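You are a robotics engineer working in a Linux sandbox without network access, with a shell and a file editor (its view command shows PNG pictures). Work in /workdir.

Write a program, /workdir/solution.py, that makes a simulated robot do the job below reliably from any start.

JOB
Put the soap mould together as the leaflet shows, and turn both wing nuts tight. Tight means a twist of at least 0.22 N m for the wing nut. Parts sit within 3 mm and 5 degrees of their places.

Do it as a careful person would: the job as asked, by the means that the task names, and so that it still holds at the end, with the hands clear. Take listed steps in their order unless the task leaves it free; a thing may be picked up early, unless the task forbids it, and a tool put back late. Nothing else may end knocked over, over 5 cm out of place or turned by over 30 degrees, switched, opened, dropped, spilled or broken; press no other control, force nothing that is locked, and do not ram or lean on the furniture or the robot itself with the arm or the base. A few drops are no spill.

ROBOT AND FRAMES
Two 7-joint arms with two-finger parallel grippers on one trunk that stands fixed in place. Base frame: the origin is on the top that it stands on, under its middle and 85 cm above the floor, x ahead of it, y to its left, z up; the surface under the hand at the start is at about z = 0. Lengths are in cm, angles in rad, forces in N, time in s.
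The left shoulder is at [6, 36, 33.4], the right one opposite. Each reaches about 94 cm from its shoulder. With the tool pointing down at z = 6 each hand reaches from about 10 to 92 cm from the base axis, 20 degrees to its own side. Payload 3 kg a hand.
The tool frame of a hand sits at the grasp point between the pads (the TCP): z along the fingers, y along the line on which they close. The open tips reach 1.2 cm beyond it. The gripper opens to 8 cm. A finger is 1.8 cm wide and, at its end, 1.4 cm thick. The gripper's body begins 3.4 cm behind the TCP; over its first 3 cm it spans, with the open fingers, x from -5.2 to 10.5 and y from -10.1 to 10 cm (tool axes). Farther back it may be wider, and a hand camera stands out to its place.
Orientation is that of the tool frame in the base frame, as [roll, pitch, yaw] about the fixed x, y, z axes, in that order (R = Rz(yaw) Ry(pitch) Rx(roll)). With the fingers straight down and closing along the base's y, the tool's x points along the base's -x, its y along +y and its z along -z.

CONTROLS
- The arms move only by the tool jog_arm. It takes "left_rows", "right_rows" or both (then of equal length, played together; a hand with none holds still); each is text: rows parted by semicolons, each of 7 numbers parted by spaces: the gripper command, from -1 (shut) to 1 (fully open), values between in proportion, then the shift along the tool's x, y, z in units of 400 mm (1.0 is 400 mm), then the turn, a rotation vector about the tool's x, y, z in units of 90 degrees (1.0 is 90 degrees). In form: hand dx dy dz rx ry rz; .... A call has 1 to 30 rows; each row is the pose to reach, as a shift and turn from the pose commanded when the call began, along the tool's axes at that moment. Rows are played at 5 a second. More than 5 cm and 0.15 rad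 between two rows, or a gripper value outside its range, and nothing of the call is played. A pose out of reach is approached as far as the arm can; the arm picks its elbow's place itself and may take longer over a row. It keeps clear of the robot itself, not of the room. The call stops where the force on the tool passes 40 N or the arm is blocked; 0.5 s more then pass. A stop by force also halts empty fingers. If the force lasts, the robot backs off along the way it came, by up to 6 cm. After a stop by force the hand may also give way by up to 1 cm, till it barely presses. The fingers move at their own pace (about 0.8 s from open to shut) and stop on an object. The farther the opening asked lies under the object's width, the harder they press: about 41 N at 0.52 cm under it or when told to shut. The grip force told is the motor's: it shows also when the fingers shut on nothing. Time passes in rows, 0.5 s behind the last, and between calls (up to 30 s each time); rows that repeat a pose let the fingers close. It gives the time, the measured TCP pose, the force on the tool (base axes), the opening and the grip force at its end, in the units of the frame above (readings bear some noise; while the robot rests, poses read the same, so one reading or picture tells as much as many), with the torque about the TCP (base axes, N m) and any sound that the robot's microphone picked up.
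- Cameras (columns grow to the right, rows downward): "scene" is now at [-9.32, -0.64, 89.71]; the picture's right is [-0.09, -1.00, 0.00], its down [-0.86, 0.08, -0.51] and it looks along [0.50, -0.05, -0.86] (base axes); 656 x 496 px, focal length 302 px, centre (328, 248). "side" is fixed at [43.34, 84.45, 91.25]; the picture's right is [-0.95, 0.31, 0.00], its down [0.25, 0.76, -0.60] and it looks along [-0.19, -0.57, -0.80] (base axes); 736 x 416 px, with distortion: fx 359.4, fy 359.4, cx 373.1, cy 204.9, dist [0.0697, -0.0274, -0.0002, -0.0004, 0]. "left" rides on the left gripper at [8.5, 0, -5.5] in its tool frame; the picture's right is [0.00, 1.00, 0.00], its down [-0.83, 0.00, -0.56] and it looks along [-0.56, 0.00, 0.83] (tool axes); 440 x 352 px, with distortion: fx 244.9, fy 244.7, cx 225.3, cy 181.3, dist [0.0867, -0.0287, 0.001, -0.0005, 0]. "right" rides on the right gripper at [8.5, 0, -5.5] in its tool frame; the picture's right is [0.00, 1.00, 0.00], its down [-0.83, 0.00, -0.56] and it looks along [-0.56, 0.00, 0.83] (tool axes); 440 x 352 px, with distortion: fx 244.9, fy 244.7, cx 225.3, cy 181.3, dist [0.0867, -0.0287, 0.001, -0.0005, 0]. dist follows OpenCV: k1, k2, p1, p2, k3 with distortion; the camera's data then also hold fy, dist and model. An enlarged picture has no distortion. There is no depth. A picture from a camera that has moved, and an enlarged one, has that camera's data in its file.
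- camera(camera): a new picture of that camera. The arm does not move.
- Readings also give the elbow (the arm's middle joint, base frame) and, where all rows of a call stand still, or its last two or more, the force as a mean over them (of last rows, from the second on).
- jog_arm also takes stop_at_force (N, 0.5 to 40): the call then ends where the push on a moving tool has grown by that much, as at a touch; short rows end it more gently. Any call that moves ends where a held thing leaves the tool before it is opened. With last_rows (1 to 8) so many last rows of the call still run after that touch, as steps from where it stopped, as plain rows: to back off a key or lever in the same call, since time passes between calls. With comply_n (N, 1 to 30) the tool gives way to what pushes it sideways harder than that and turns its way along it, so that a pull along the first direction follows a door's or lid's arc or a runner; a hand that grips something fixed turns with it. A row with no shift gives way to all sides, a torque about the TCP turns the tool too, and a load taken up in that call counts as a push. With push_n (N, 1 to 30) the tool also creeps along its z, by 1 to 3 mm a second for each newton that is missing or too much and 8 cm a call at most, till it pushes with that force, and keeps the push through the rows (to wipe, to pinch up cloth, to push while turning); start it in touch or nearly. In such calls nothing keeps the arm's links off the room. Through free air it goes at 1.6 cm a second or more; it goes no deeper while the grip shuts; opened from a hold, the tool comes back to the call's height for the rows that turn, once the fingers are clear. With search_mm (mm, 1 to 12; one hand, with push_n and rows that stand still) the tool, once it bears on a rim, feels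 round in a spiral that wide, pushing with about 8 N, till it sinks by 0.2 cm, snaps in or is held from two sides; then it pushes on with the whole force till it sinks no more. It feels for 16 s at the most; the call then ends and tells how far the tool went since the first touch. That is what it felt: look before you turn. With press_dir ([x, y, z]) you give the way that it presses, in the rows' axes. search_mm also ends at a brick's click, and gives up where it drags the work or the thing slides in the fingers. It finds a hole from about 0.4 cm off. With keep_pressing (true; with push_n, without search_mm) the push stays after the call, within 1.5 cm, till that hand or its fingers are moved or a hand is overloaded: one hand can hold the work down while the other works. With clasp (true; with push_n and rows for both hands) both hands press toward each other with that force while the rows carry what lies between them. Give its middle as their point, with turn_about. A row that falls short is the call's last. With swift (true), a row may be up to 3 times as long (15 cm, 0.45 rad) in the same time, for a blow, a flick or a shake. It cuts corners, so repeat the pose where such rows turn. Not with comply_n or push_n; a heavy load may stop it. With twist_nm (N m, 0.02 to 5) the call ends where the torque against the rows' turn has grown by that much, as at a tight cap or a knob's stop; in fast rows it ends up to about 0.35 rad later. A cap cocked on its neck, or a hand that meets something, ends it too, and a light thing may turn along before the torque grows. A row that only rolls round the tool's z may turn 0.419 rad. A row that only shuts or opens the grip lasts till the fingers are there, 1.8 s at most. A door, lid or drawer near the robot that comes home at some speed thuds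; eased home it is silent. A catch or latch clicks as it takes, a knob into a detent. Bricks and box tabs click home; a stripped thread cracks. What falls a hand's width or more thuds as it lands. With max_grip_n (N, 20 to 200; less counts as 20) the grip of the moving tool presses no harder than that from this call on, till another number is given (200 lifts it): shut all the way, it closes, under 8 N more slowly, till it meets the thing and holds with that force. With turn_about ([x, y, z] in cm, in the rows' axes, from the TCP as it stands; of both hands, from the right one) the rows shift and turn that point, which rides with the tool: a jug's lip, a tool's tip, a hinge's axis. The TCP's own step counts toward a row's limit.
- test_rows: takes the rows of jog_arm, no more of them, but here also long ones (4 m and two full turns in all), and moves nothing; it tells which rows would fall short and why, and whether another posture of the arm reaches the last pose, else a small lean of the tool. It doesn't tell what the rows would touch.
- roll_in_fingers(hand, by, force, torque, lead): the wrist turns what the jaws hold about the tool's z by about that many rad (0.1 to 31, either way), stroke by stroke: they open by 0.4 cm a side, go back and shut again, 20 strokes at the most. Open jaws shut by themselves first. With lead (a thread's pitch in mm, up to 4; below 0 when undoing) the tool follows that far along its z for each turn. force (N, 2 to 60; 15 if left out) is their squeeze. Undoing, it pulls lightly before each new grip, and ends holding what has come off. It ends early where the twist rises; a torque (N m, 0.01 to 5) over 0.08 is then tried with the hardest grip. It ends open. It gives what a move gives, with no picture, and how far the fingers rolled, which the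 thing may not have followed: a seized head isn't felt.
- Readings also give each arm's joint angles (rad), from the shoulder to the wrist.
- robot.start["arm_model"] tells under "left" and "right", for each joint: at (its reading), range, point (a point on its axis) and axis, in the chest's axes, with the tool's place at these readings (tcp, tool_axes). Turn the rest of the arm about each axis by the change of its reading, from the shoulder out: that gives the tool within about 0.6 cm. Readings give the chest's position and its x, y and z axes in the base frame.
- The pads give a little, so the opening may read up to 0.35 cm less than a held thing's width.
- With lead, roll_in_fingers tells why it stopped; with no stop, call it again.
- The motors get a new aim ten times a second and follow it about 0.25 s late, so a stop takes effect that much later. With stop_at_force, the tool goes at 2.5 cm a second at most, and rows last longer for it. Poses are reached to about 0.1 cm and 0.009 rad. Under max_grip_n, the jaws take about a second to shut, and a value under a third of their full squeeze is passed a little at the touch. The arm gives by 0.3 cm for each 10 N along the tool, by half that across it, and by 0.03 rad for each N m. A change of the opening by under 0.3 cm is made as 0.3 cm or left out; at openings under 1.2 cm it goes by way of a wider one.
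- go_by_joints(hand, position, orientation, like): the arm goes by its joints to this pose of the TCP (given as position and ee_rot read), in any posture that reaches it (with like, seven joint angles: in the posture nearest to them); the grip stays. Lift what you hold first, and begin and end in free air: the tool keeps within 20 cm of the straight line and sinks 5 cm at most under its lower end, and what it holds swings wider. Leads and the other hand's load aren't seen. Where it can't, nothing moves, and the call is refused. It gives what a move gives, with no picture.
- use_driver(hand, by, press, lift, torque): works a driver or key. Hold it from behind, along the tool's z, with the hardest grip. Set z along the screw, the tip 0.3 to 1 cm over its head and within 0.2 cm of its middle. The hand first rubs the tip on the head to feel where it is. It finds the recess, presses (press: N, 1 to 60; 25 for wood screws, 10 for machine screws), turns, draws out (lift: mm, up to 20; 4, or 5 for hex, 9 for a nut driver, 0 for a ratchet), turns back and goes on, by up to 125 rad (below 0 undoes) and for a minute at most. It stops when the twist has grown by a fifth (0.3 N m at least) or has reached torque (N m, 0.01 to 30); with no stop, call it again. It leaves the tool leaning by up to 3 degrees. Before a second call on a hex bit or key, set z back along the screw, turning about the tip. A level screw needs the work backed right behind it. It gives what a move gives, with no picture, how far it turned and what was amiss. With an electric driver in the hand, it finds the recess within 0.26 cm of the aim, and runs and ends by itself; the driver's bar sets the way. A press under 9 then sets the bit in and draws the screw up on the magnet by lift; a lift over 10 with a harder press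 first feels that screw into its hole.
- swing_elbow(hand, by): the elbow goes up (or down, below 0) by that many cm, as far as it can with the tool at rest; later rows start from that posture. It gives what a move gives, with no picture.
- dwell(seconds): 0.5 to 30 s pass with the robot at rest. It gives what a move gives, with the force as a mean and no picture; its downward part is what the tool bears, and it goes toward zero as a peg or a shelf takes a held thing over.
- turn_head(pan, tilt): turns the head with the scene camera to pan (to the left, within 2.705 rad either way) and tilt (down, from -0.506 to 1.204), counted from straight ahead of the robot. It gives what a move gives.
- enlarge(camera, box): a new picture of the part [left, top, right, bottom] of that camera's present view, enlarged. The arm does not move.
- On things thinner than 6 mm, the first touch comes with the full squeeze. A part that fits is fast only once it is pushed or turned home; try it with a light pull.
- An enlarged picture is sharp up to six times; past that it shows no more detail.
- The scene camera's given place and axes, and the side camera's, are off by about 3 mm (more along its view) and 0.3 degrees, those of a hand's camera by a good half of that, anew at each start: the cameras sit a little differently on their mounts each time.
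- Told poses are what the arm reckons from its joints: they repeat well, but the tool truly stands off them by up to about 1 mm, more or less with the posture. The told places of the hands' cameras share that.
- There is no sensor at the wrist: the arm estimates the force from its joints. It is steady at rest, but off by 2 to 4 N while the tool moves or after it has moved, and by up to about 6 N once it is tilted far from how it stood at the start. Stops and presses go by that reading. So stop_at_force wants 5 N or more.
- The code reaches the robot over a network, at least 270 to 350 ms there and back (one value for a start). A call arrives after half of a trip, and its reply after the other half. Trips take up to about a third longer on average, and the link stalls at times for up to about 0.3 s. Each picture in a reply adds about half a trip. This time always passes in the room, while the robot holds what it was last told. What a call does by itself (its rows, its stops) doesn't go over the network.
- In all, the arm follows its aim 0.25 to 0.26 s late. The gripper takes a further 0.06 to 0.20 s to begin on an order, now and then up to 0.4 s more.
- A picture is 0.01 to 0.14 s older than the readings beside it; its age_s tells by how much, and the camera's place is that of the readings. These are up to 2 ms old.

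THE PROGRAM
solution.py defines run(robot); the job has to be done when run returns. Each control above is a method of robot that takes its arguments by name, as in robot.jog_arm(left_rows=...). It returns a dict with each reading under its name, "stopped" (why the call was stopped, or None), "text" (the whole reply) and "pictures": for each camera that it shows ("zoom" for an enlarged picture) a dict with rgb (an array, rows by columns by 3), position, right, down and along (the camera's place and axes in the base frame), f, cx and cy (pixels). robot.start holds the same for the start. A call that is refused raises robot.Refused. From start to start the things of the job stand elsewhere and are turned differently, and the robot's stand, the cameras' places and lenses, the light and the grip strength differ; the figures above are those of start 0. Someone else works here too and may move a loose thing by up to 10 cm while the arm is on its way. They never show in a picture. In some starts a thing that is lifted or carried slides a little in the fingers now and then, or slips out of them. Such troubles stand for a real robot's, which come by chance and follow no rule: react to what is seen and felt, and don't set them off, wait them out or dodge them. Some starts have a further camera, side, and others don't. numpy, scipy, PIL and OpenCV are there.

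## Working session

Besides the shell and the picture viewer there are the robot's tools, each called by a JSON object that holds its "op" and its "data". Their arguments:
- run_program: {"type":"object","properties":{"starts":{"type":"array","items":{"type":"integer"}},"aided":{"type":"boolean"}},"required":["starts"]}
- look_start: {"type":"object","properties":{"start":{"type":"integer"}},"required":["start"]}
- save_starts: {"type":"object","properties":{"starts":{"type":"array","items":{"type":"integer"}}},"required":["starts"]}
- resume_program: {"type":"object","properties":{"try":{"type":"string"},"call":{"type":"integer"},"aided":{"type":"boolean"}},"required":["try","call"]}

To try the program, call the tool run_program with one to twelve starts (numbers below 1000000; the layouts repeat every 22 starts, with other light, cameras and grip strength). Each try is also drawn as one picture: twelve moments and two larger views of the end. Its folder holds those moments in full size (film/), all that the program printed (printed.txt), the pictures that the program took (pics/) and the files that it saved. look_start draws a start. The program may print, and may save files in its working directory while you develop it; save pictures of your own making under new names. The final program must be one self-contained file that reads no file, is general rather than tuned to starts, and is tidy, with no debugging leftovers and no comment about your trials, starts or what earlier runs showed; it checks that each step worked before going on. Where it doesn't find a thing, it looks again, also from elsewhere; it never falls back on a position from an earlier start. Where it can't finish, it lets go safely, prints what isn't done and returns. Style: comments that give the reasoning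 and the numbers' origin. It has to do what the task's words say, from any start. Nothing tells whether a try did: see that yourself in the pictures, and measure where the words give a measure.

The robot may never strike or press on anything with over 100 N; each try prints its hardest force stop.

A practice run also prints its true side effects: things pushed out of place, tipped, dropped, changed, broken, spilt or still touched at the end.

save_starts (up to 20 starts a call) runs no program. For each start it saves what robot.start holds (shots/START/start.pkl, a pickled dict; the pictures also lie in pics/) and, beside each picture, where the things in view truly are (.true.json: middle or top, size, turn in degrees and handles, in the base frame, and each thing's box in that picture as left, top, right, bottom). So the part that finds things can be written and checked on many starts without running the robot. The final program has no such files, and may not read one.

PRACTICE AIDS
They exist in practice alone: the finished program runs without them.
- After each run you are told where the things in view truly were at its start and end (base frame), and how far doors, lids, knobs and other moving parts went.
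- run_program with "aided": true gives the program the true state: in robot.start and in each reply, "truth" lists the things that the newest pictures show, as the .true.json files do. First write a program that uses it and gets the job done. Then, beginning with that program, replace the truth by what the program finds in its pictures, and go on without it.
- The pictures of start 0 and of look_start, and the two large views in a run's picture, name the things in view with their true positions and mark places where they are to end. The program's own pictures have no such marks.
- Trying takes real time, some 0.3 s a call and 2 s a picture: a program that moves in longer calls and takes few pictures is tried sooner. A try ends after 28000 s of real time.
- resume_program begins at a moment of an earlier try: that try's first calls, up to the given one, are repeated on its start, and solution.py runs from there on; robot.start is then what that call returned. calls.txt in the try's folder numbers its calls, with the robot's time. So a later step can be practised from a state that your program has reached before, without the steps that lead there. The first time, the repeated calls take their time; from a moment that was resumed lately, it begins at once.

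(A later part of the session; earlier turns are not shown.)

```bash
cd /workdir && cat dev/src/35_search* dev/src/40_chain*
```

```text
# ----------------------------------------------------------------------------
# Searching a picture for a shape
# ----------------------------------------------------------------------------

def directions(count):
    """Unit vectors spread evenly over the sphere (a golden spiral)."""
    z, angle = 1 - (2 * np.arange(count) + 1) / count, np.arange(count) * np.pi * (3 - np.sqrt(5))
    return np.c_[np.sqrt(1 - z * z) * np.cos(angle), np.sqrt(1 - z * z) * np.sin(angle), z]


VIEWS = directions(300)


@functools.cache
def templates(shape):
    """For each of VIEWS, points that show from there: 24 on edges that run lengthwise,
    24 on the other edges and 16 on faces."""
    def some(which, count):
        return np.flatnonzero(which)[np.linspace(0, which.sum() - 1, count).astype(int)]

    edges, spots = [], []
    for eye in shape.middle + 40 * VIEWS:
        facing = (shape.faces * (eye - shape.points)[:, None]).sum(2) > 0
        shown = (~shape.smooth | (facing[:, 0] != facing[:, 1])) & ~shape.hides(shape.points, eye)
        lengthwise = np.abs(shape.ways[:, 0]) > 0.8
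        edges.append(np.r_[some(shown & lengthwise, 24), some(shown & ~lengthwise, 24)])
        spots.append(some(~shape.hides(shape.spots, eye), 16))
    return np.array(edges), np.array(spots)


class Sweep:
    """A picture made ready for sliding one shape over it."""

    def __init__(self, picture, kind, point, reach, bench):
        self.picture, self.shape = picture, SHAPES.get(kind, BASE)
        likeness = picture.likeness(kind, picture.rgb) if kind in HUES else np.ones(picture.rgb.shape[:2])
        # Parts that are known already account for the edges and colours where they show.
        unknown = np.ones(picture.rgb.shape[:2], np.float32)
        for each in itertools.chain(*(part.boxes for part in bench.parts)):
            corners = picture.project(carry(each, CUBE.corners))
            cv2.fillConvexPoly(unknown, cv2.convexHull(np.int32(corners.round())), 0.2)
        # Coarse enough to forgive the steps between turns: 50 px for a nut, 115 for a side.
        self.shrink = min(1, (30 / self.shape.size + 4) / picture.scale(point))
        rgb, likeness, unknown = (cv2.resize(each, None, fx=self.shrink, fy=self.shrink, interpolation=cv2.INTER_AREA)
                                  for each in (picture.rgb, likeness, unknown))
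        # For 8 directions, how clear an edge lies across each within a pixel of every place.
        dx, dy = (cv2.Sobel(rgb, cv2.CV_32F, *order) / 4 for order in ((1, 0), (0, 1)))
        slopes = np.array([np.linalg.norm(np.cos(angle) * dx + np.sin(angle) * dy, axis=2)
                           for angle in np.arange(8) * np.pi / 8]) / (cv2.blur(rgb.mean(2), (5, 5)) + 25)
        slopes = np.maximum(0, slopes - 1.5 * np.roll(slopes, 4, 0) - 0.03)
        layers = [cv2.GaussianBlur(cv2.dilate(slope / (slope + 0.08), np.ones((3, 3))), (0, 0), 0.8) for slope in slopes]
        self.half = int(reach * self.shrink * picture.scale(point)) + 1
        self.width = 2 * self.half + 1
        layers = np.uint8(255 * np.array(layers + [likeness]) * cv2.erode(unknown, np.ones((3, 3))))
        layers = np.pad(layers, [(0, 0)] + [(self.width,) * 2] * 2)
        self.windows = np.lib.stride_tricks.sliding_window_view(layers, (self.width,) * 2, (1, 2))

    def slide(self, turns, point):
        """For each turn, the best score within reach of a point, and the ray to the shape's middle there."""
        picture, shape = self.picture, self.shape

        def pixels(points):
            return (picture.project(point + (points - shape.middle) @ turns.transpose(0, 2, 1)) + 0.5) * self.shrink - 0.5

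        def means(layers, places):
            corners = places.round().astype(int) + self.width - self.half
            columns, rows = np.clip(corners, 0, np.array(self.windows.shape[2:0:-1]) - 1).T
            return sum(self.windows[index].astype(np.uint16) for index in zip(layers.T, rows, columns)) / (255 * len(rows))

        edges, spots = (each[((picture.eye - point) @ turns @ VIEWS.T).argmax(1)] for each in templates(shape))
        places = pixels(shape.points[edges])
        along = pixels(shape.points[edges] + 0.01 * shape.ways[edges]) - places
        layers = (np.arctan2(along[..., 1], along[..., 0]) * 8 / np.pi + 4).round().astype(int) % 8
        # Long straight lines are everywhere: the ends and notches have to show as well.
        outline = np.sqrt(means(layers[:, :24], places[:, :24]) * means(layers[:, 24:], places[:, 24:]))
        colour = means(np.full(spots.shape, 8), pixels(shape.spots[spots]))
        scores = (outline * (0.3 + 0.7 * np.sqrt(colour))).reshape(len(turns), -1)
        moves = np.c_[np.divmod(scores.argmax(1), self.width)][:, ::-1] - self.half
        return scores.max(1), picture.rays(picture.project(point) + moves / self.shrink)


def turns_of(kind, ups):
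    """The ways for a part to lie with one of `ups`, in its own frame, upward.

    The yaws lie so close that none of its points is over 0.4 cm off the nearest.
    """
    if kind != "clamp block":
        ups = ups[ups[:, 1] >= 0]  # the others look the same after half a turn
    count = 72 if SHAPES[kind].size > 10 else 24
    level = Rotation.from_euler("zy", np.c_[-np.arctan2(ups[:, 1], ups[:, 0]), -np.arccos(ups[:, 2])]).as_matrix()
    yaws = Rotation.from_euler("z", np.arange(count)[:, None] * 2 * np.pi / count).as_matrix()
    return (yaws[:, None] @ level).reshape(-1, 3, 3)


def likely_turns(kind, resting):
    """The turns in which a part rests on a level top, or else those in which it may lean as well."""
    ups = np.r_[np.eye(3), -np.eye(3)] if resting else np.r_[np.eye(3), -np.eye(3), directions(200)]
    return turns_of(kind, ups[np.abs(ups[:, 0]) < 0.4] if SHAPES[kind].size > 10 else ups)


def sightings(kind, picture, bench):
    """Poses in which a wide picture may show a part that is not yet known, and their scores, the best first."""
    shape, turns = SHAPES[kind], likely_turns(kind, resting=True)
    rises = -((shape.corners - shape.middle) @ turns[:, 2].T).min(0)
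    sweep = Sweep(picture, kind, np.array([30, 0, 2]), 3.5, bench)
    tops = np.concatenate([bench.frame @ [BOARD, BASE.boxes[0]]]
                          + [part.boxes for part in bench.parts if part.seat is not None])
    solids = np.concatenate([bench.stand, bench.frame @ SURROUNDINGS, tops] + [part.boxes for part in bench.parts])
    found = []
    for x, y in itertools.product(np.arange(6, 60, 6), np.arange(-54, 55, 6)):
        # It may lie on the table, on the board or on what stands of the mould.
        below = tops[clearance(tops[:, None], box((x - 3, x + 3), (y - 3, y + 3), (0, 9))[None]) < 0]
        for floor in {0, *np.round(below[:, 2, 3] + np.abs(below[:, 2, :3]).sum(1), 1)}:
            point = np.array([x, y, floor + 1.2])
            if picture.shows(picture.project(point)):
                scores, rays = sweep.slide(turns, point)
                best = scores.argmax()
                middle = picture.eye + rays[best] * (floor + rises[best] - picture.eye[2]) / rays[best, 2]
                where = pose(middle, turns[best]) @ pose(-shape.middle)
                if clearance(where @ shape.boxes, solids) > -1:
                    found.append((scores[best], where, middle))
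    found.sort(key=lambda each: -each[0])
    found = [(score, where) for k, (score, where, middle) in enumerate(found)
             if all(np.linalg.norm((middle - better)[:2]) > 2 for _, _, better in found[:k])]
    fits = [(score, *verify(kind, where, [picture], bench.hiders())) for score, where in found[:10]]
    return sorted(((where, np.sqrt(score * support)) for score, where, support in fits), key=lambda fit: -fit[1])


def colour_support(kind, where, pictures, hiders):
    """How much the faces of a part that would show there have its colour (0 to 1)."""
    spots = carry(where, SHAPES[kind].spots)
    likeness = np.concatenate([picture.likeness(kind, picture.colours(picture.project(
        spots[picture.sees(spots, [(SHAPES[kind], where), *hiders])]))) for picture in pictures])
    return likeness.sum() / max(len(likeness), 5)


def verify(kind, guess, pictures, hiders, slack=(0.4, 0.4, 0.4, 0.1, 0.1, 0.1), reach=0.5, axes=np.eye(3)):
    """Fits a part to the pictures from a guess; tells how well its edges and colour agree."""
    where, support = fit_pose(SHAPES[kind], guess, pictures, slack, hiders, reach, axes)
    return where, support * min(1, 0.4 + 2 * colour_support(kind, where, pictures, hiders))


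def recognise(kind, pictures, point, bench):
    """The pose near a point that best fits close pictures from different sides, and how well."""
    shape, turns, hiders = SHAPES[kind], likely_turns(kind, resting=False), bench.hiders()
    scores, rays = map(np.array, zip(*[Sweep(picture, kind, point, 2.5, bench).slide(turns, point) for picture in pictures]))
    # The middle lies where the rays of the pictures come nearest to each other.
    square = np.eye(3) - rays[..., :, None] * rays[..., None, :]
    eyes = np.array([picture.eye for picture in pictures])[:, None, :, None]
    middles = np.linalg.solve(square.sum(0) + 0.01 * np.eye(3), (square @ eyes).sum(0) + 0.01 * point[:, None])
    sunk = -((shape.corners - shape.middle) @ turns[:, 2].T).min(0) - middles[:, 2, 0]
    score = scores.mean(0) - 0.1 * (np.linalg.norm(square @ (middles - eyes), axis=(2, 3)).max(0) + np.maximum(0, sunk))
    fits = []
    for _ in range(8):
        best = score.argmax()
        guess = pose(middles[best, :, 0], turns[best]) @ pose(-shape.middle)
        fits.append(verify(kind, guess, pictures, hiders))
        score[(turns * turns[best]).sum((1, 2)) > 1 + 2 * np.cos(12 * DEG)] = -1
    return max(fits, key=lambda fit: fit[1])


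def find_base(picture):
    """The mould's frame as one picture from high above tells it, and how well that fits."""
    turns = Rotation.from_euler("z", np.arange(-45, 46, 3)[:, None] * DEG).as_matrix()
    point = picture.eye * (1, 1, 0) + BASE.middle
    scores, rays = Sweep(picture, "base", point, 22, Bench()).slide(turns, point)
    ray = rays[scores.argmax()]
    guess = pose(picture.eye + ray * (point - picture.eye)[2] / ray[2], turns[scores.argmax()]) @ pose(-BASE.middle)
    return fit_pose(BASE, guess, [picture], (1, 1, 0.05, 0.001, 0.001, 0.05), reach=1)


def wood_hue(picture, frame):
    """The hue of the base's top, between its grooves."""
    spots = list(itertools.product((-7.2, -3, 3, 7.2), range(-10, 11, 2), [BASE_TOP]))
    return np.median(hue(picture.colours(picture.project(carry(frame, spots)))), 0)


def fit_base(guess, pictures, hiders):
    """The mould's frame, and the camera's mount, from pictures taken with the hand turned differently."""
    def frame(values):
        return guess @ shift(*values[:3]) @ turn(Z, values[3])

    def seen_from(values):
        shifts = values[10:].reshape(-1, 3)
        return [shift(*moved) @ inv(picture.told @ from_step(values[4:10])) @ frame(values)
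                for picture, moved in zip(pictures, shifts)]

    # The board lies flat on the table. The mount may be 2 mm and 0.2 degrees off, the arm 0.5 mm.
    slack = [1, 1, 0.05, 0.02] + [0.25] * 3 + [0.004] * 3 + [0.04] * (3 * len(pictures))
    values = fit_edges(BASE, pictures, seen_from, slack, hiders, reach=0.7)
    return frame(values), from_step(values[4:10])


# ----------------------------------------------------------------------------
# The arm's joints
# ----------------------------------------------------------------------------

class Chain:
    """Kinematics of one arm, from the model that the robot gives."""

    def __init__(self, start, side):
        model = start["arm_model"][side]
        chest = pose(start["chest position"], np.array(start["chest axes"]).T)
        self.at = np.array(model["at"])
        self.low, self.high = np.array(model["range"]).T
        self.points = carry(chest, model["point"])
        self.axes = unit(np.array(model["axis"]) @ chest[:3, :3].T)
        self.tool = chest @ pose(model["tcp"], np.array(model["tool_axes"]).T)
        self.shoulder = self.points[0]
        # The joints that roll (1, 3, 5, 7) count the other way round on one arm.
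        self.sense = np.sign(self.axes[0, 2])

    def forward(self, joints):
        """Tool poses, joint points and joint axes for rows of joint angles."""
        joints = np.atleast_2d(joints)
        axes, origin = np.tile(np.eye(3), (len(joints), 1, 1)), np.zeros((len(joints), 3))
        points, lines = [], []
        for point, axis, angle in zip(self.points, self.axes, (joints - self.at).T):
            points.append(axes @ point + origin)
            lines.append(axes @ axis)
            cross = np.cross(np.eye(3), axis)
            axes = axes @ (np.eye(3) + np.sin(angle)[:, None, None] * cross
                           + (1 - np.cos(angle))[:, None, None] * (cross @ cross))
            origin = points[-1] - axes @ point
        tools = np.tile(np.eye(4), (len(joints), 1, 1))
        tools[:, :3, :3] = axes @ self.tool[:3, :3]
        tools[:, :3, 3] = axes @ self.tool[:3, 3] + origin
        return tools, np.stack(points, 1), np.stack(lines, 1)

    def solve(self, target, joints, rounds=25, hold_third=False):
        """Damped least squares from each row of `joints`; tells which arrived."""
        joints = np.array(np.atleast_2d(joints), float)
        arm = 30.0  # cm that weigh as much as one rad
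        for _ in range(rounds):
            tools, points, lines = self.forward(joints)
            twist = Rotation.from_matrix(target[:3, :3] @ tools[:, :3, :3].transpose(0, 2, 1))
            miss = np.c_[(target[:3, 3] - tools[:, :3, 3]) / arm, twist.as_rotvec()]
            arrived = np.abs(miss).max(1) < 2e-3
            if arrived.all():
                break
            slopes = np.concatenate([np.cross(lines, tools[:, None, :3, 3] - points) / arm, lines], 2)
            if hold_third:
                slopes[:, 2] = 0
            normal = slopes.transpose(0, 2, 1) @ slopes + 1e-3 * np.eye(6)
            change = (slopes @ np.linalg.solve(normal, miss[..., None]))[..., 0]
            change /= np.maximum(1, np.abs(change).max(1, keepdims=True) / 0.5)
            joints = joints + change
            joints[:, :6] = np.clip(joints[:, :6], self.low[:6], self.high[:6])
        joints[:, 6] = (joints[:, 6] - self.mid[6] + np.pi) % (2 * np.pi) + self.mid[6] - np.pi
        return joints, arrived

    def limbs(self, joints, spare=0.0):
        """Boxes round the shoulder, the upper arm, the forearm and the bow in which that holds the wrist."""
        _, points, lines = self.forward(joints)
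        shoulder, elbow, wrist = points[:, 1], points[:, 3], points[:, 5]
        along, inward = unit(wrist - elbow), self.sense * lines[:, 5]
        boxes = np.tile(np.eye(4), (len(points), 4, 1, 1))
        # Each runs between two points and has half a width along a joint's axis, and half a thickness.
        for limb, (first, last, hinge, width, thickness) in enumerate([
                (shoulder - 8 * Z, shoulder + 8 * Z, lines[:, 1], 12, 7),
                (shoulder, elbow + 7 * unit(elbow - shoulder), lines[:, 1], 12, 7),
                (elbow - 7 * along, wrist + 5.5 * along, inward, 6, 6),
                (wrist - 22 * along + 8 * inward, wrist + 4.5 * along + 8 * inward, inward, 4.5, 4.5)]):
            third = unit(np.cross(last - first, hinge))
            boxes[:, limb, :3] = np.stack([(last - first) / 2, (width + spare) * unit(np.cross(third, last - first)),
                                           (thickness + spare) * third, (first + last) / 2], 2)
        return boxes

    @property
    def mid(self):
        return (self.low + self.high) / 2

    def room(self, joints):
        """How far the tightest joint is from its stop."""
        return np.minimum(joints - self.low, self.high - joints).min(-1)

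    def strain(self, joints):
        """Low for a plain posture: elbow up, no joint near its stop, and neither
        shoulder nor wrist so straight that two of their axes line up."""
        joints = np.atleast_2d(joints)
        near = np.maximum(0, 0.5 - np.minimum(joints - self.low, self.high - joints))
        return (8 * (near ** 2).sum(1) + 0.5 * joints[:, 2] ** 2 + 0.05 * joints[:, 4] ** 2
                + 2 * np.maximum(0, 0.25 - np.abs(joints[:, 1]))
                + 2 * np.maximum(0, 0.35 - np.abs(joints[:, 5])))

    def postures(self, target):
        """Joint angles that reach a tool pose, the plainest first."""
        wrist = carry(target, (0, 0, -20)) - self.shoulder
        bearing = np.arctan2(wrist[1], wrist[0]) * self.sense
        seeds = [(bearing - 0.7 * third, 0.4, third, 2.1, fifth, 0.9, self.mid[6])
                 for third in (0, -0.4, 0.4, -0.9, 0.9) for fifth in (0, -1.5, 1.5)]
        seeds = np.array(seeds)
        # Spin the last joint first so that the search begins near the right roll.
        tools = self.forward(seeds)[0]
        spin = np.arctan2(tools[:, :3, 1] @ target[:3, 0] - tools[:, :3, 0] @ target[:3, 1],
                          tools[:, :3, 0] @ target[:3, 0] + tools[:, :3, 1] @ target[:3, 1])
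        seeds[:, 6] += spin * np.sign(self.axes[6] @ self.tool[:3, 2])
        joints, arrived = self.solve(target, seeds, hold_third=True)
        joints = joints[arrived & (self.room(joints) > 0.12)]
        joints = joints[np.sort(np.unique(joints.round(1), axis=0, return_index=True)[1])]
        return joints[np.argsort(self.strain(joints))]
```

```bash
cd /workdir && cat dev/src/50_arm* dev/src/55_eyes*
```

```text
# ----------------------------------------------------------------------------
# Moving an arm
# ----------------------------------------------------------------------------

# The first joint stays straight ahead, so that the shoulder's bulges point away from the bench.
PARKED = np.array([0, -0.6, -0.7, 2.25, -0.4, 1.35, -0.8])


class Setback(Exception):
    """A step did not work out; the job goes on from a fresh look."""


class Arm:
    """One arm, its gripper and its camera."""

    def __init__(self, robot, side, readings, bench):
        self.robot, self.side, self.readings, self.bench = robot, side, readings, bench
        self.chain = Chain(robot.start, side)
        self.other = None
        # The stops it has come by, the pose it last made for, and those at which something went wrong.
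        self.trail, self.errand, self.mishaps = [], None, []
        # Rows count from the commanded pose, which no reading gives.
        self.aim = self.pose
        self.opening = float(np.clip(self.width, 0, 8))
        # The part in the fingers, how it was taken, and its pose in the tool's frame.
        self.held, self.grasp, self.hold = None, None, None
        # How the camera truly sits against where it is said to be, and how it sees the base's wood.
        self.mount, self.wood = np.eye(4), None
        x, y, _ = self.chain.shoulder
        # Its foot and column, with the 1.5 cm that the robot keeps clear of itself.
        self.column = np.array([box((x - 17, x), (y - 10, y + 10), (0, 10)), *post(x, y, 9.3, 10), *post(x, y, 8.3, 42)])
        bench.stand = np.concatenate([bench.stand, self.column])

    def read(self, name):
        return np.array(self.readings[f"{self.side}_{name}"], float)

    @property
    def pose(self):
        return pose(self.read("position"), Rotation.from_euler("xyz", self.read("ee_rot")).as_matrix())

    @property
    def joints(self):
        return self.read("joint angles")

    @property
    def roll(self):
        """How far the last joint has turned the hand about its fingers, from the middle of its range."""
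        return (self.joints[6] - self.chain.mid[6]) * np.sign(self.chain.axes[6] @ self.chain.tool[:3, 2])

    @property
    def width(self):
        return float(self.read("gripper_width"))

    # Room

    def boxes(self):
        """The hand and what it holds, in the tool's frame."""
        hand = hand_boxes(self.width)
        return np.concatenate([hand, self.hold @ self.held.shape.boxes]) if self.held else hand

    def obstacles(self):
        """What the hand has to keep off. The other arm counts as it stands now."""
        other = self.other
        return np.concatenate([self.bench.boxes((self.held, other.held)),
                               other.chain.limbs(other.joints, 1.5)[0], other.pose @ other.boxes()])

    def forearm_room(self, joints):
        """The gap between the forearm and the bench's things, or the other arm's column."""
        fixed = self.bench.boxes((self.held, self.other.held))
        not_own = ~(fixed[:, None] == self.column).all((2, 3)).any(1)
        return clearance(self.chain.limbs(joints)[:, 2:], fixed[not_own])

    def above(self, tool, least):
        """The lowest pose, at least so far above this one, at which the hand is in free air."""
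        poses = np.array([lifted(tool, height) for height in least + np.arange(12)])
        room = clearance(poses[:, None] @ self.boxes(), self.bench.boxes((self.held,)))
        return poses[np.minimum(room, 1.5).argmax()]

    def posture(self, target, near=None, below=None):
        """The best joint angles for a pose and what they cost, or (None, inf).

        With `below`, the arm has to get from there to that second pose as well.
        """
        joints = self.chain.postures(target)
        if not len(joints):
            return None, np.inf

        def strain(joints):
            room = self.forearm_room(joints)
            return np.where(room > 0.2, self.chain.strain(joints) + 0.5 * np.maximum(0, 2 - room), np.inf)

        cost = strain(joints)
        if below is not None:
            lower, arrived = self.chain.solve(below, joints, hold_third=True)
            arrived &= (self.chain.room(lower) > 0.12) & (np.abs(lower - joints).max(1) < 1)
            cost = np.where(arrived, np.maximum(cost, strain(lower)), np.inf)
        if near is not None:
            cost += 0.1 * np.abs(joints - near).sum(1)
        return (joints[cost.argmin()], cost.min()) if cost.min() < np.inf else (None, np.inf)

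    def approach(self, goal, near=None):
        """The same for coming down to a pose. Where that went wrong before, it costs more."""
        joints, cost = self.posture(lifted(goal, 7), near, goal)
        return joints, cost + sum(2 for failed in self.mishaps if np.less(gap(failed, goal), (4, 0.4)).all())

    # Straight moves

    def play(self, poses, **options):
        """One call of jog_arm through these tool poses; returns why it stopped, if it did."""
        steps = [step_of(inv(self.aim) @ row) / np.repeat([40, np.pi / 2], 3) for row in poses]
        rows = "; ".join(" ".join(f"{n:.5f}" for n in (self.opening / 4 - 1, *step)) for step in steps)
        reply = self.robot.jog_arm(**{f"{self.side}_rows": rows}, **options)
        self.readings.update(reply)
        distance, angle = gap(poses[-1], self.pose)
        if reply["stopped"] or "push_n" in options or distance > 0.6 or angle > 0.1:
            way = poses[-1][:3, 3] - self.aim[:3, 3]
            if "row's line" in str(reply["stopped"]) and np.linalg.norm(way) > 0.05:
                share = (self.pose[:3, 3] - self.aim[:3, 3]) @ way / (way @ way)
                self.aim = between(self.aim, poses[-1], share)
            else:
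                self.aim = self.pose
            if not reply["stopped"] and "push_n" not in options:
                return "the arm fell short"
        else:
            self.aim = poses[-1]
        return reply["stopped"]

    def line(self, target, stride=3.0, **options):
        """Straight to a pose. A row may be 5 cm and 0.15 rad long."""
        start = self.aim
        distance, angle = gap(start, target)
        count = int(max(1, np.ceil(distance / stride), np.ceil(angle / 0.12)))
        poses = [between(start, target, (k + 1) / count) for k in range(count)] + [target]
        for first in range(0, len(poses), 30):
            stopped = self.play(poses[first:first + 30], **options)
            if stopped:
                return stopped
        return None

    def grip(self, opening):
        self.opening = float(np.clip(opening, 0, 8))
        self.play([self.aim] * 2)

    # Moves by the joints

    def route(self, target, joints, refused=()):
        """Stops on a clear way to a posture, or None. Between stops the joints turn evenly.

        `refused` lists the legs, as pairs of postures, that the robot would not go.
        """
        boxes, obstacles = self.boxes(), self.obstacles()
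        shares = np.linspace(0, 1, 25)[:, None]
        # 1.5 cm of room all the way, unless the way begins or ends nearer to something.
        least = min(1.5, clearance(np.array([self.pose, target])[:, None] @ boxes, obstacles).min() - 0.3)
        least_forearm = min(1.5, self.forearm_room(np.array([self.joints, joints])).min() - 0.2)

        Stop = collections.namedtuple("Stop", "tool joints")
        verdicts = {}

        def clear(a, b):
            key = np.r_[a.joints, b.joints].tobytes()
            if key not in verdicts:
                path = a.joints + shares * (b.joints - a.joints)
                tools = self.chain.forward(path)[0]
                places = tools[:, :3, 3]
                # The robot itself refuses a way that sinks by 5 cm or strays by 20.
                verdicts[key] = (
                    min(places[0, 2], places[-1, 2]) - places[:, 2].min() < 4
                    and np.linalg.norm(places - places[0] - shares * (places[-1] - places[0]), axis=1).max() < 18
                    and all(np.abs(np.subtract(leg, (a.joints, b.joints))).max() > 0.15 for leg in refused)
                    and clearance(tools[:, None] @ boxes, obstacles, 2).min() > least
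                    and self.forearm_room(path).min() > least_forearm)
            return verdicts[key]

        def stop_at(position, like):
            """The tool turned as it is in a posture, but at another place."""
            moved = pose(position, self.chain.forward(like)[0][0, :3, :3])
            found, arrived = self.chain.solve(moved, like)
            return [Stop(moved, found[0])] if arrived[0] and np.abs(found[0] - like).max() < 1.2 else []

        def ways_out(way, depth):
            """Ways on from an end that don't turn the hand: upward, or toward the open middle."""
            last = way[-1]
            inward = OPEN_AIR - last.tool[:3, 3]
            moves = [4 * Z, 10 * Z, 22 * Z, 0.4 * inward, inward] + [10 * unit(inward * mask) for mask in (X, Y, X + Y)]
            longer = [way + [stop] for move in moves * (depth > 0) if np.linalg.norm(move) > 3
                      for stop in stop_at(last.tool[:3, 3] + move, last.joints) if clear(last, stop)]
            return [way] + [each for new in longer for each in ways_out(new, depth - 1)]

        def length(way):
            return sum(6 + gap(a.tool, b.tool)[0] for a, b in zip(way, way[1:]))

        start, goal = Stop(self.pose, self.joints), Stop(target, joints)
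        back = [start]  # out of a tight corner, the way in may be the only one
        for depth in (0, 1, 2):
            exits = ways_out([start], depth)
            while depth == 2 and len(back) <= min(4, len(self.trail)) and clear(back[-1], Stop(*self.trail[-len(back)])):
                back.append(Stop(*self.trail[-len(back)]))
                exits += ways_out(list(back), 1)
            # Joints swing the hand in an arc; more legs hold it nearer to the straight line.
            ways = itertools.product(*([(length(way), way) for way in each] for each in (exits, ways_out([goal], depth))),
                                     (1, 2, 3) if depth else (1,))
            for (_, leave), (_, arrive), legs in sorted(ways, key=lambda way: way[0][0] + way[1][0] + 8 * way[2])[:300]:
                first, last = leave[-1], arrive[-1]
                middle = [stop for share in np.arange(1, legs) / legs for stop in stop_at(
                    (first.tool + share * (last.tool - first.tool))[:3, 3], first.joints + share * (last.joints - first.joints))]
                if all(clear(a, b) for a, b in zip([first] + middle, middle + [last])):
                    return leave[1:] + middle + arrive[::-1]
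        return None

    def travel(self, target, joints=None):
        """Through free air to a pose."""
        if joints is None:
            joints = self.posture(target, self.joints)[0]
        refused = []
        while joints is not None and len(refused) < 6 and (stops := self.route(target, joints, refused)):
            for stop, like in stops:
                self.trail.append((self.pose, self.joints))
                try:
                    reply = self.robot.go_by_joints(
                        hand=self.side, position=stop[:3, 3].tolist(), like=like.tolist(),
                        orientation=Rotation.from_matrix(stop[:3, :3]).as_euler("xyz").tolist())
                except self.robot.Refused:
                    refused.append((self.joints, like))
                    break
                self.readings.update(reply)
                self.aim = stop
                if reply["stopped"] or gap(stop, self.pose)[0] > 1:
                    self.aim = self.pose
                    raise Setback(f"the {self.side} arm was stopped on its way: {reply['stopped']}")
            else:
                return
        raise Setback(f"the {self.side} arm has no clear way")

    def hover(self, goal, height):
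        """Through free air to some height over a pose, in a posture that can go down to it."""
        target, self.errand = self.above(goal, height), goal
        joints, _ = self.posture(target, self.joints, goal)
        if joints is None:
            raise Setback(f"the {self.side} arm does not reach there")
        self.travel(target, joints)

    def park(self):
        """Out to its own side, high over the table and out of the other arm's way."""
        if np.abs(self.joints - PARKED).max() > 0.1:
            self.travel(self.chain.forward(PARKED)[0][0], PARKED)
# ----------------------------------------------------------------------------
# Looking
# ----------------------------------------------------------------------------

def zoom(arm, cut):
    return arm.robot.enlarge(camera=arm.side, box=np.round(cut).astype(int).tolist())["pictures"]["zoom"]


def as_picture(arm, shot):
    return Picture(shot, arm.mount, arm.pose @ hand_boxes(arm.width)[:6], arm.wood)


def snap(arm, points=None):
    """A picture of the arm's camera, enlarged so that it just takes in the points."""
    lens = arm.robot.start["pictures"][arm.side]
    size = np.array(lens["rgb"].shape[1::-1], float)
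    middle, half = size / 2, size / 2
    if points is not None:
        local = carry(inv(arm.pose @ CAMERA), points)
        pixels = np.clip(lens["f"] * local[:, :2] / np.maximum(local[:, 2:], 1) + (lens["cx"], lens["cy"]), 0, size)
        half = size / 2 * max((np.ptp(pixels, axis=0) / size).max(), 1 / 6)  # sharp up to six times
        middle = np.clip((pixels.min(0) + pixels.max(0)) / 2, half, size - half)
    return as_picture(arm, zoom(arm, np.r_[middle - half, middle + half]))


def mosaic(arm):
    """The camera's whole view at twice its detail, put together from four enlarged pictures."""
    lens = arm.robot.start["pictures"][arm.side]
    size = np.array(lens["rgb"].shape[1::-1])
    whole = {"rgb": np.zeros((*2 * size[::-1], 3), np.uint8), "f": 2 * lens["f"], "cx": 2 * lens["cx"], "cy": 2 * lens["cy"]}
    for corner in itertools.product((0, 0.48), repeat=2):
        tile = zoom(arm, np.r_[size * corner, size * np.add(corner, 0.52)])
        ratio = whole["f"] / tile["f"]
        origin = [whole[name] - 0.5 - ratio * (tile[name] - 0.5) for name in ("cx", "cy")]
        cv2.warpAffine(np.ascontiguousarray(tile["rgb"]), np.c_[ratio * np.eye(2), origin], (2 * size).tolist(),
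                       whole["rgb"], cv2.INTER_LINEAR, cv2.BORDER_TRANSPARENT)
    return as_picture(arm, {**tile, **whole})


def around(point, radius):
    return point + radius * np.r_[np.eye(3), -np.eye(3)]


def go_look(arm, point, radius, unlike=(), yaw=None):
    """Brings the camera to a thing of that radius, to see it from another side than the eyes `unlike`."""
    arm.other.park()
    distance = 16 + radius  # the fingers, 10 cm ahead of the camera, stay well clear of it
    leeway = min(0.4, 0.7 - radius / distance)
    options = []
    for heading, tilt, aside in itertools.product(
            np.arange(12) * 30 * DEG if yaw is None else [yaw], (0, 17 * DEG, 34 * DEG), (0, -leeway, leeway)):
        tool = from_above((0, 0, 0), heading, tilt)
        # The point lies a little above the picture's middle, clear of the fingers.
        tool[:3, 3] = point - carry(tool @ CAMERA, distance * unit(np.array([aside, -0.1, 1])))
        eye = carry(tool, CAMERA[:3, 3])
        parted = min([np.arccos(np.clip(unit(eye - point) @ unit(seen - point), -1, 1)) for seen in unlike] + [9])
        options.append((3 * max(0, 40 * DEG - parted) + 0.2 * abs(aside) + tilt ** 2 + 0.1 * gap(tool, arm.aim)[1], tool, eye))
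    tools = np.array([tool for _, tool, _ in options])
    room = clearance(tools[:, None] @ arm.boxes(), arm.obstacles())
    ranked = []
    for (cost, tool, eye), free in zip(options, room):
        if free > 2:
            hidden = sum(shape.hides(carry(inv(where), around(point, 0.8)), carry(inv(where), eye)).mean()
                         for shape, where in arm.bench.hiders()[1:]
                         if np.linalg.norm(carry(where, shape.middle) - point) > 1.5)
            ranked.append((cost + 2 * hidden + 0.3 * (4 - free), tool))
    ranked.sort(key=lambda option: option[0])
    best = (np.inf, None, None)
    for cost, tool in ranked:
        if cost + 0.3 > best[0]:
            break
        joints, strain = arm.posture(tool, arm.joints)
        if cost + strain < best[0] and arm.route(tool, joints):
            best = (cost + strain, tool, joints)
    if best[1] is None:
        raise Setback(f"the {arm.side} camera cannot get there")
    arm.travel(*best[1:])


def close_ups(arms, point, radius):
    """Two pictures of a place from different sides, by the first arm that gets there."""
    for arm in arms:
        pictures = []
        try:
            for _ in range(2):
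                go_look(arm, point, radius, [picture.eye for picture in pictures])
                pictures.append(snap(arm, around(point, radius + 1.5)))
            return pictures
        except Setback:
            continue
    raise Setback("no camera gets there")


def overlook(arm, eye, yaw=0.0):
    """Brings the camera to a place, looking straight down."""
    arm.other.park()
    tool = from_above((0, 0, 0), yaw, np.arcsin(-CAMERA[0, 2]))
    tool[:3, 3] = eye - carry(tool, CAMERA[:3, 3])
    arm.travel(tool)


def calibrate(arm, earlier=()):
    """Measures the base, and how the camera sits on the hand, by looking from three sides."""
    bench, pictures = arm.bench, list(earlier)
    for yaw in (0, -90 * DEG, 90 * DEG, 45 * DEG, -45 * DEG):
        if len(pictures) < 3 + len(earlier):
            try:
                go_look(arm, carry(bench.frame, BASE_TOP * Z), 14, yaw=yaw)
            except Setback:
                continue
            pictures.append(snap(arm, carry(bench.frame, BASE.corners * (1.15, 1.1, 0.3))))
    if len(pictures) < 2:
        raise Setback(f"the {arm.side} camera does not get a view of the base")
    bench.frame, arm.mount = fit_base(bench.frame, pictures, bench.hiders()[1:])
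    for picture in pictures:
        picture.camera = picture.told @ arm.mount
    arm.wood = np.median([wood_hue(picture, bench.frame) for picture in pictures], 0)
```

```bash
cd /workdir && cat dev/src/60_plans*
```

```text
# ----------------------------------------------------------------------------
# Choosing how to take a part
# ----------------------------------------------------------------------------

Grasp = collections.namedtuple("Grasp", "tool width cost")  # tool: its pose in the part's frame
Plan = collections.namedtuple("Plan", "arm part grasp target cost")


def opening_for(width):
    """4 mm to spare on each side. Under 1.2 cm the jaws would go by way of a wider opening."""
    return max(width + 0.8, 1.25)


@functools.cache
def grasps(kind):
    """The ways to hold a kind of part."""
    shape, found = SHAPES[kind], []
    (length, thickness, height), all_round = shape.high - shape.low, range(-180, 180, 10)

    def add(point, closing, straight, width, tilts, cost=0.0, pads=((0, 0),)):
        """Fingers along `straight`, or tilted about the line of closing. `point` lies at one of
        `pads`, which are places on the pad: along the tool's x and z."""
        for tilt, side, (aside, ahead) in itertools.product(tilts, (1, -1), pads):
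            tool = tool_pose(point, side * closing, carry(turn(closing, tilt * DEG), straight)) @ shift(-aside, 0, -ahead)
            found.append(Grasp(tool, width, cost + abs(aside) + ahead ** 2))

    if kind == "wing nut":
        # The wings' tips give a hold that leaves the hole free, however the nut lies.
        add((0, 0, 1.8), X, -Z, 4.1, all_round, pads=list(itertools.product((0, -0.35, 0.35, -0.7, 0.7), (0.15, 0.45, 0.7))))
        # For a nut that lies in a corner or against an edge: lower down on the wings, or with
        # one finger under the hub and one between the wings.
        add((0, 0, 0.6), X, -Z, 3.95, all_round, 1.5, pads=((0, 0.45), (0, 0.7)))
        add((0, 0, 0.73), Z, Y, 1.46, all_round, 1, pads=[(0, ahead) for ahead in (0.5, 0.8, 1.05, 1.25, 1.45)])
    elif kind == "clamp block":
        for level, (closing, width) in itertools.product((1.1, 2.7, 4.5), ((Y, 2.6), (X, 3.6))):
            add((0, 0, level), closing, -Z, width, all_round, pads=((0, 0), (0, 0.6), (0, 1.1)))
        add((0.65, 0, 4.9), X, -Z, 4.9, all_round, 0.3, pads=((0, 0), (0, 0.4)))
    else:
        # The pads lie between the notches: on a whole tooth, and in the mould within a cell
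        # or, half off the board's end, outside the sides.
        places = (2.1, 6.4) if kind in ("side", "long divider") else (2.7, 3.3, 7.55)
        for place, way in itertools.product(places, (1, -1)):
            cost = 0.15 * place + (place > 7)
            for depth in (0.35, 0.05):
                add((way * place, 0, height - depth), Y, -Z, thickness, range(-45, 46, 15), cost + 0.35 - depth)
            add((way * place, 0, 0.35), Y, Z, thickness, range(-45, 46, 15), cost)
            for face in (1, -1):
                # A flat board is taken by its edges, with the tips short of what it lies on.
                add((way * place, face * (thickness / 2 - 1.3), height / 2), Z, face * Y, height, [0], cost,
                    [(0, ahead) for ahead in (0, 0.3, 0.85) if ahead < thickness - 0.3])
        if kind in ("end", "cross divider"):
            # Their tops are plain: only an end in the camera's view tells if they slide in the fingers.
            ends = [(length / 2, 0, height), (-length / 2, 0, height)]
            for k, grasp in enumerate(found):
                local = carry(inv(grasp.tool @ CAMERA), ends)
                found[k] = grasp._replace(cost=grasp.cost + 3 * (np.abs(local[:, 1] / local[:, 2]).min() > 0.6))
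    hands = np.array([grasp.tool @ hand_boxes(opening_for(grasp.width)) for grasp in found])
    return [grasp for grasp, room in zip(found, clearance(hands, shape.boxes)) if room > 0.1]


def crowding(obstacles, tools, widths):
    """What it costs to come down to these tool poses with open fingers; inf where the hand would touch."""
    opened = {width: hand_boxes(opening_for(width)) for width in set(widths)}
    hands = np.array(tools)[:, None] @ np.array([opened[width] for width in widths])
    fingers, body = np.full((2, len(hands)), 2.0)
    for height in (0, 1.5, 3, 5):
        free = (fingers > 0.04) & (body > 0.3)
        for room, boxes in ((fingers, hands[free, :6]), (body, hands[free, 6:])):
            room[free] = np.minimum(room[free], clearance(lifted(boxes, height), obstacles, 2))
    cost = 3 * np.maximum(0, 0.5 - fingers) + np.maximum(0, 1.5 - body)
    return np.where((fingers > 0.04) & (body > 0.3), cost, np.inf)


def slant(tool, where):
    """How far a tool in a part's frame is from pointing down, in units of 35 degrees: the tilt of its camera."""
    return np.arccos(np.clip(-(where[..., 2, :3] * tool[..., :3, 2]).sum(-1), -1, 1)) / (35 * DEG)


def ways_to_hold(bench, part, where):
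    """The grasps for which there is room with a part at some pose, the cheapest first, with their costs."""
    choice = [grasp for grasp in grasps(part.kind) if slant(grasp.tool, where) < 2]
    if not choice:
        return []
    costs = crowding(bench.boxes((part,)), [where @ grasp.tool for grasp in choice], [grasp.width for grasp in choice])
    costs += [grasp.cost + 0.5 * slant(grasp.tool, where) for grasp in choice]
    return [(costs[k], choice[k]) for k in costs.argsort() if costs[k] < np.inf]


def cheapest(plans):
    return min(filter(None, plans), key=lambda plan: plan.cost, default=None)


def plan_move(arms, part, targets, steepest=2):
    """The easiest way for one arm to take a part to one of `targets`, pairs of cost and pose; or None."""
    bench, ways = arms[0].bench, ways_to_hold(arms[0].bench, part, part.pose)
    if not ways or not targets:
        return None
    obstacles, reaches = bench.boxes((part,)), {}
    tools, poses = np.array([grasp.tool for _, grasp in ways]), np.array([where for _, where in targets])
    slants = slant(tools[:, None], poses)
    costs = np.where(slants < steepest, slants, np.inf) + np.add.outer([way[0] for way in ways], [each[0] for each in targets])
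    pairs = np.transpose(np.unravel_index(costs.argsort(axis=None)[:np.isfinite(costs).sum()], costs.shape))
    best, tried = Plan(None, part, None, None, np.inf), 0
    for first in range(0, len(pairs), 300):
        way, target = pairs[first:first + 300].T
        if costs[way[0], target[0]] > best.cost or tried > 150:
            break
        batch = costs[way, target] + crowding(obstacles, poses[target] @ tools[way], [ways[k][1].width for k in way])
        for k, arm in itertools.product(batch.argsort()[:40], arms):
            grasp, where = ways[way[k]][1], poses[target[k]]
            cost = batch[k] + 0.5 * (arm is not arms[0])  # changing arms takes two long moves
            if cost + 0.3 < best.cost:
                if (arm, way[k]) not in reaches:
                    reaches[arm, way[k]] = arm.approach(part.pose @ grasp.tool)
                joints, strain = reaches[arm, way[k]]
                if cost + strain < best.cost:
                    tried += 1
                    best = cheapest([best, Plan(arm, part, grasp, where, cost + strain + arm.approach(where @ grasp.tool, joints)[1])])
    return best if best.arm else None


def seat_poses(bench, kind, seat):
    """The poses of a part that count as being in its seat."""
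    count = {"clamp block": 1, "wing nut": 12}.get(kind, 2)
    return [(0, bench.frame @ seat @ turn(Z, 2 * np.pi * k / count)) for k in range(count)]


def plan_fit(arms, part, seat):
    """Straight into the seat. The hand stays within 35 degrees of upright, so its camera sees the way in."""
    return plan_move(arms, part, seat_poses(arms[0].bench, part.kind, seat), steepest=1)


def resting_poses(arms, part, standing):
    """Costs and poses for a block or a nut on a level, free spot between the robot and the base."""
    bench = arms[0].bench
    spots = carry(bench.frame, list(itertools.product((-23, -20, -13), range(-27, 16, 3), [0])))
    spots[:, 2] = bench.floor(spots)
    pads = np.array([box((x - 2.5, x + 2.5), (y - 2.5, y + 2.5), (1.5, 5)) for x, y, _ in spots])
    room = np.minimum(clearance(pads[:, None], bench.stand[1:], 12) - 4, clearance(
        pads[:, None], np.concatenate([other.boxes for other in bench.parts if other is not part]), 8))
    costs = 0.02 * np.linalg.norm(spots - part.middle, axis=1) + 0.3 * (8 - room)
    if not standing:
        leans = [(0, turn(axis, 90 * DEG)) for axis in (X, -X, -Y)[:2 + (part.kind == "clamp block")]]
    elif part.kind == "wing nut":
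        # Let go up to 30 degrees off upright, it rocks onto its foot: it topples only from 43 on.
        leans = [((lean / 18) ** 2, turn(X, lean * DEG)) for lean in range(-30, 31, 10)]
    else:
        leans = [(0, np.eye(4))]
    poses = []
    for k, yaw, (extra, lean) in itertools.product(costs.argsort()[:8], np.arange(12) * 30 * DEG, leans):
        turned = turn(Z, yaw) @ lean @ pose(-part.shape.middle)
        if not standing:
            # To stand it up, a hand leans toward its top. The farther arm has room to lean its own way.
            way = max((arm.chain.shoulder - spots[k] for arm in arms), key=np.linalg.norm)
            extra = 3 * (1 - turned[:2, 2] @ unit(way[:2] * (0, 1)))
        poses.append((costs[k] + extra, pose(spots[k] - carry(turned, part.shape.corners)[:, 2].min() * Z) @ turned))
    return poses


def settled(part, where):
    """The pose in which a part comes to rest when it is let go on the floor."""
    if where[2, 2] < 0.8:
        return where
    return shift(*where[:2, 3], carry(where, part.shape.corners)[:, 2].min()) @ turn(Z, yaw_of(where))


def plan_detour(arms, part, seat, stops):
    """The first move of a way into the seat on which the part is set down so many times, last of all standing."""
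    targets = resting_poses(arms, part, standing=stops == 1)
    for _ in range(8):
        plan = plan_move(arms, part, targets)
        if plan is None:
            return None
        now, part.pose = part.pose, settled(part, plan.target)
        onward = plan_fit(arms, part, seat) if stops == 1 else plan_detour(arms, part, seat, stops - 1)
        part.pose = now
        if onward:
            return plan._replace(cost=plan.cost + onward.cost)
        targets = [(cost, where) for cost, where in targets if np.greater(gap(where, plan.target), (5, 0.7)).any()]
    return None


def meetings(giver, given, taken):
    """Poses in the air for a part that two hands hold by these grasps, each wrist on its own side."""
    wrists = np.array([carry(grasp.tool, -20 * Z) for grasp in (given, taken)])
    middle = (given.tool[:3, 3] + taken.tool[:3, 3]) / 2
    leftward = unit(wrists[0] - wrists[1]) * np.sign(giver.chain.shoulder[1])
    upward = np.cross(np.cross(leftward, wrists.mean(0) - middle + (0.1, 0.2, 0.3)), leftward)
    return [shift(x, 0, z) @ turn(Z, yaw * DEG) @ turn(Y, lean * DEG) @ inv(tool_pose(middle, leftward, upward))
            for lean, (x, z), yaw in itertools.product((0, -30), ((33, 26), (38, 36)), (0, 25, -25))]


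def plan_handover(arms, part, seat):
    """Two plans for a board: one arm takes it and holds it out, the other takes it on into the seat. Or None."""
    bench = arms[0].bench

    def within_reach(arm, where):
        ways = ((cost + arm.approach(where @ grasp.tool)[1], grasp) for cost, grasp in ways_to_hold(bench, part, where))
        return [Plan(arm, part, grasp, where, cost)
                for cost, grasp in itertools.islice((way for way in ways if way[0] < np.inf), 30)]

    pairs = [pair for giver, taker in (arms, arms[::-1]) for pair in itertools.product(
        within_reach(giver, part.pose),
        [plan for _, where in seat_poses(bench, part.kind, seat) for plan in within_reach(taker, where)])]
    for give, receive in sorted(pairs, key=lambda pair: pair[0].cost + pair[1].cost):
        # Each hand comes or goes along its fingers, and the robot keeps 2 cm between them.
        hands = [plan.grasp.tool @ np.array([shift(z=-back) for back in (0, 3, 6)])[:, None]
                 @ hand_boxes(opening_for(plan.grasp.width) + 1) for plan in (give, receive)]
        if min(clearance(hands[0], hands[1][0]).min(), clearance(hands[1], hands[0][0]).min()) < 2.2:
            continue
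        for meeting in meetings(give.arm, give.grasp, receive.grasp):
            arms_there, strain = [], 0
            for plan, hand in zip((give, receive), hands):
                tool = meeting @ plan.grasp.tool
                joints, cost = plan.arm.posture(tool, None, tool @ shift(z=-6))
                strain += cost + 9 * (clearance(meeting @ hand, bench.boxes((part,))).min() < 2)
                if strain > 2:
                    break
                arms_there.append(np.concatenate([plan.arm.chain.limbs(joints)[0], meeting @ hand[0]]))
            else:
                if clearance(*arms_there) > 2.2:
                    return give._replace(target=meeting), receive
    return None
```

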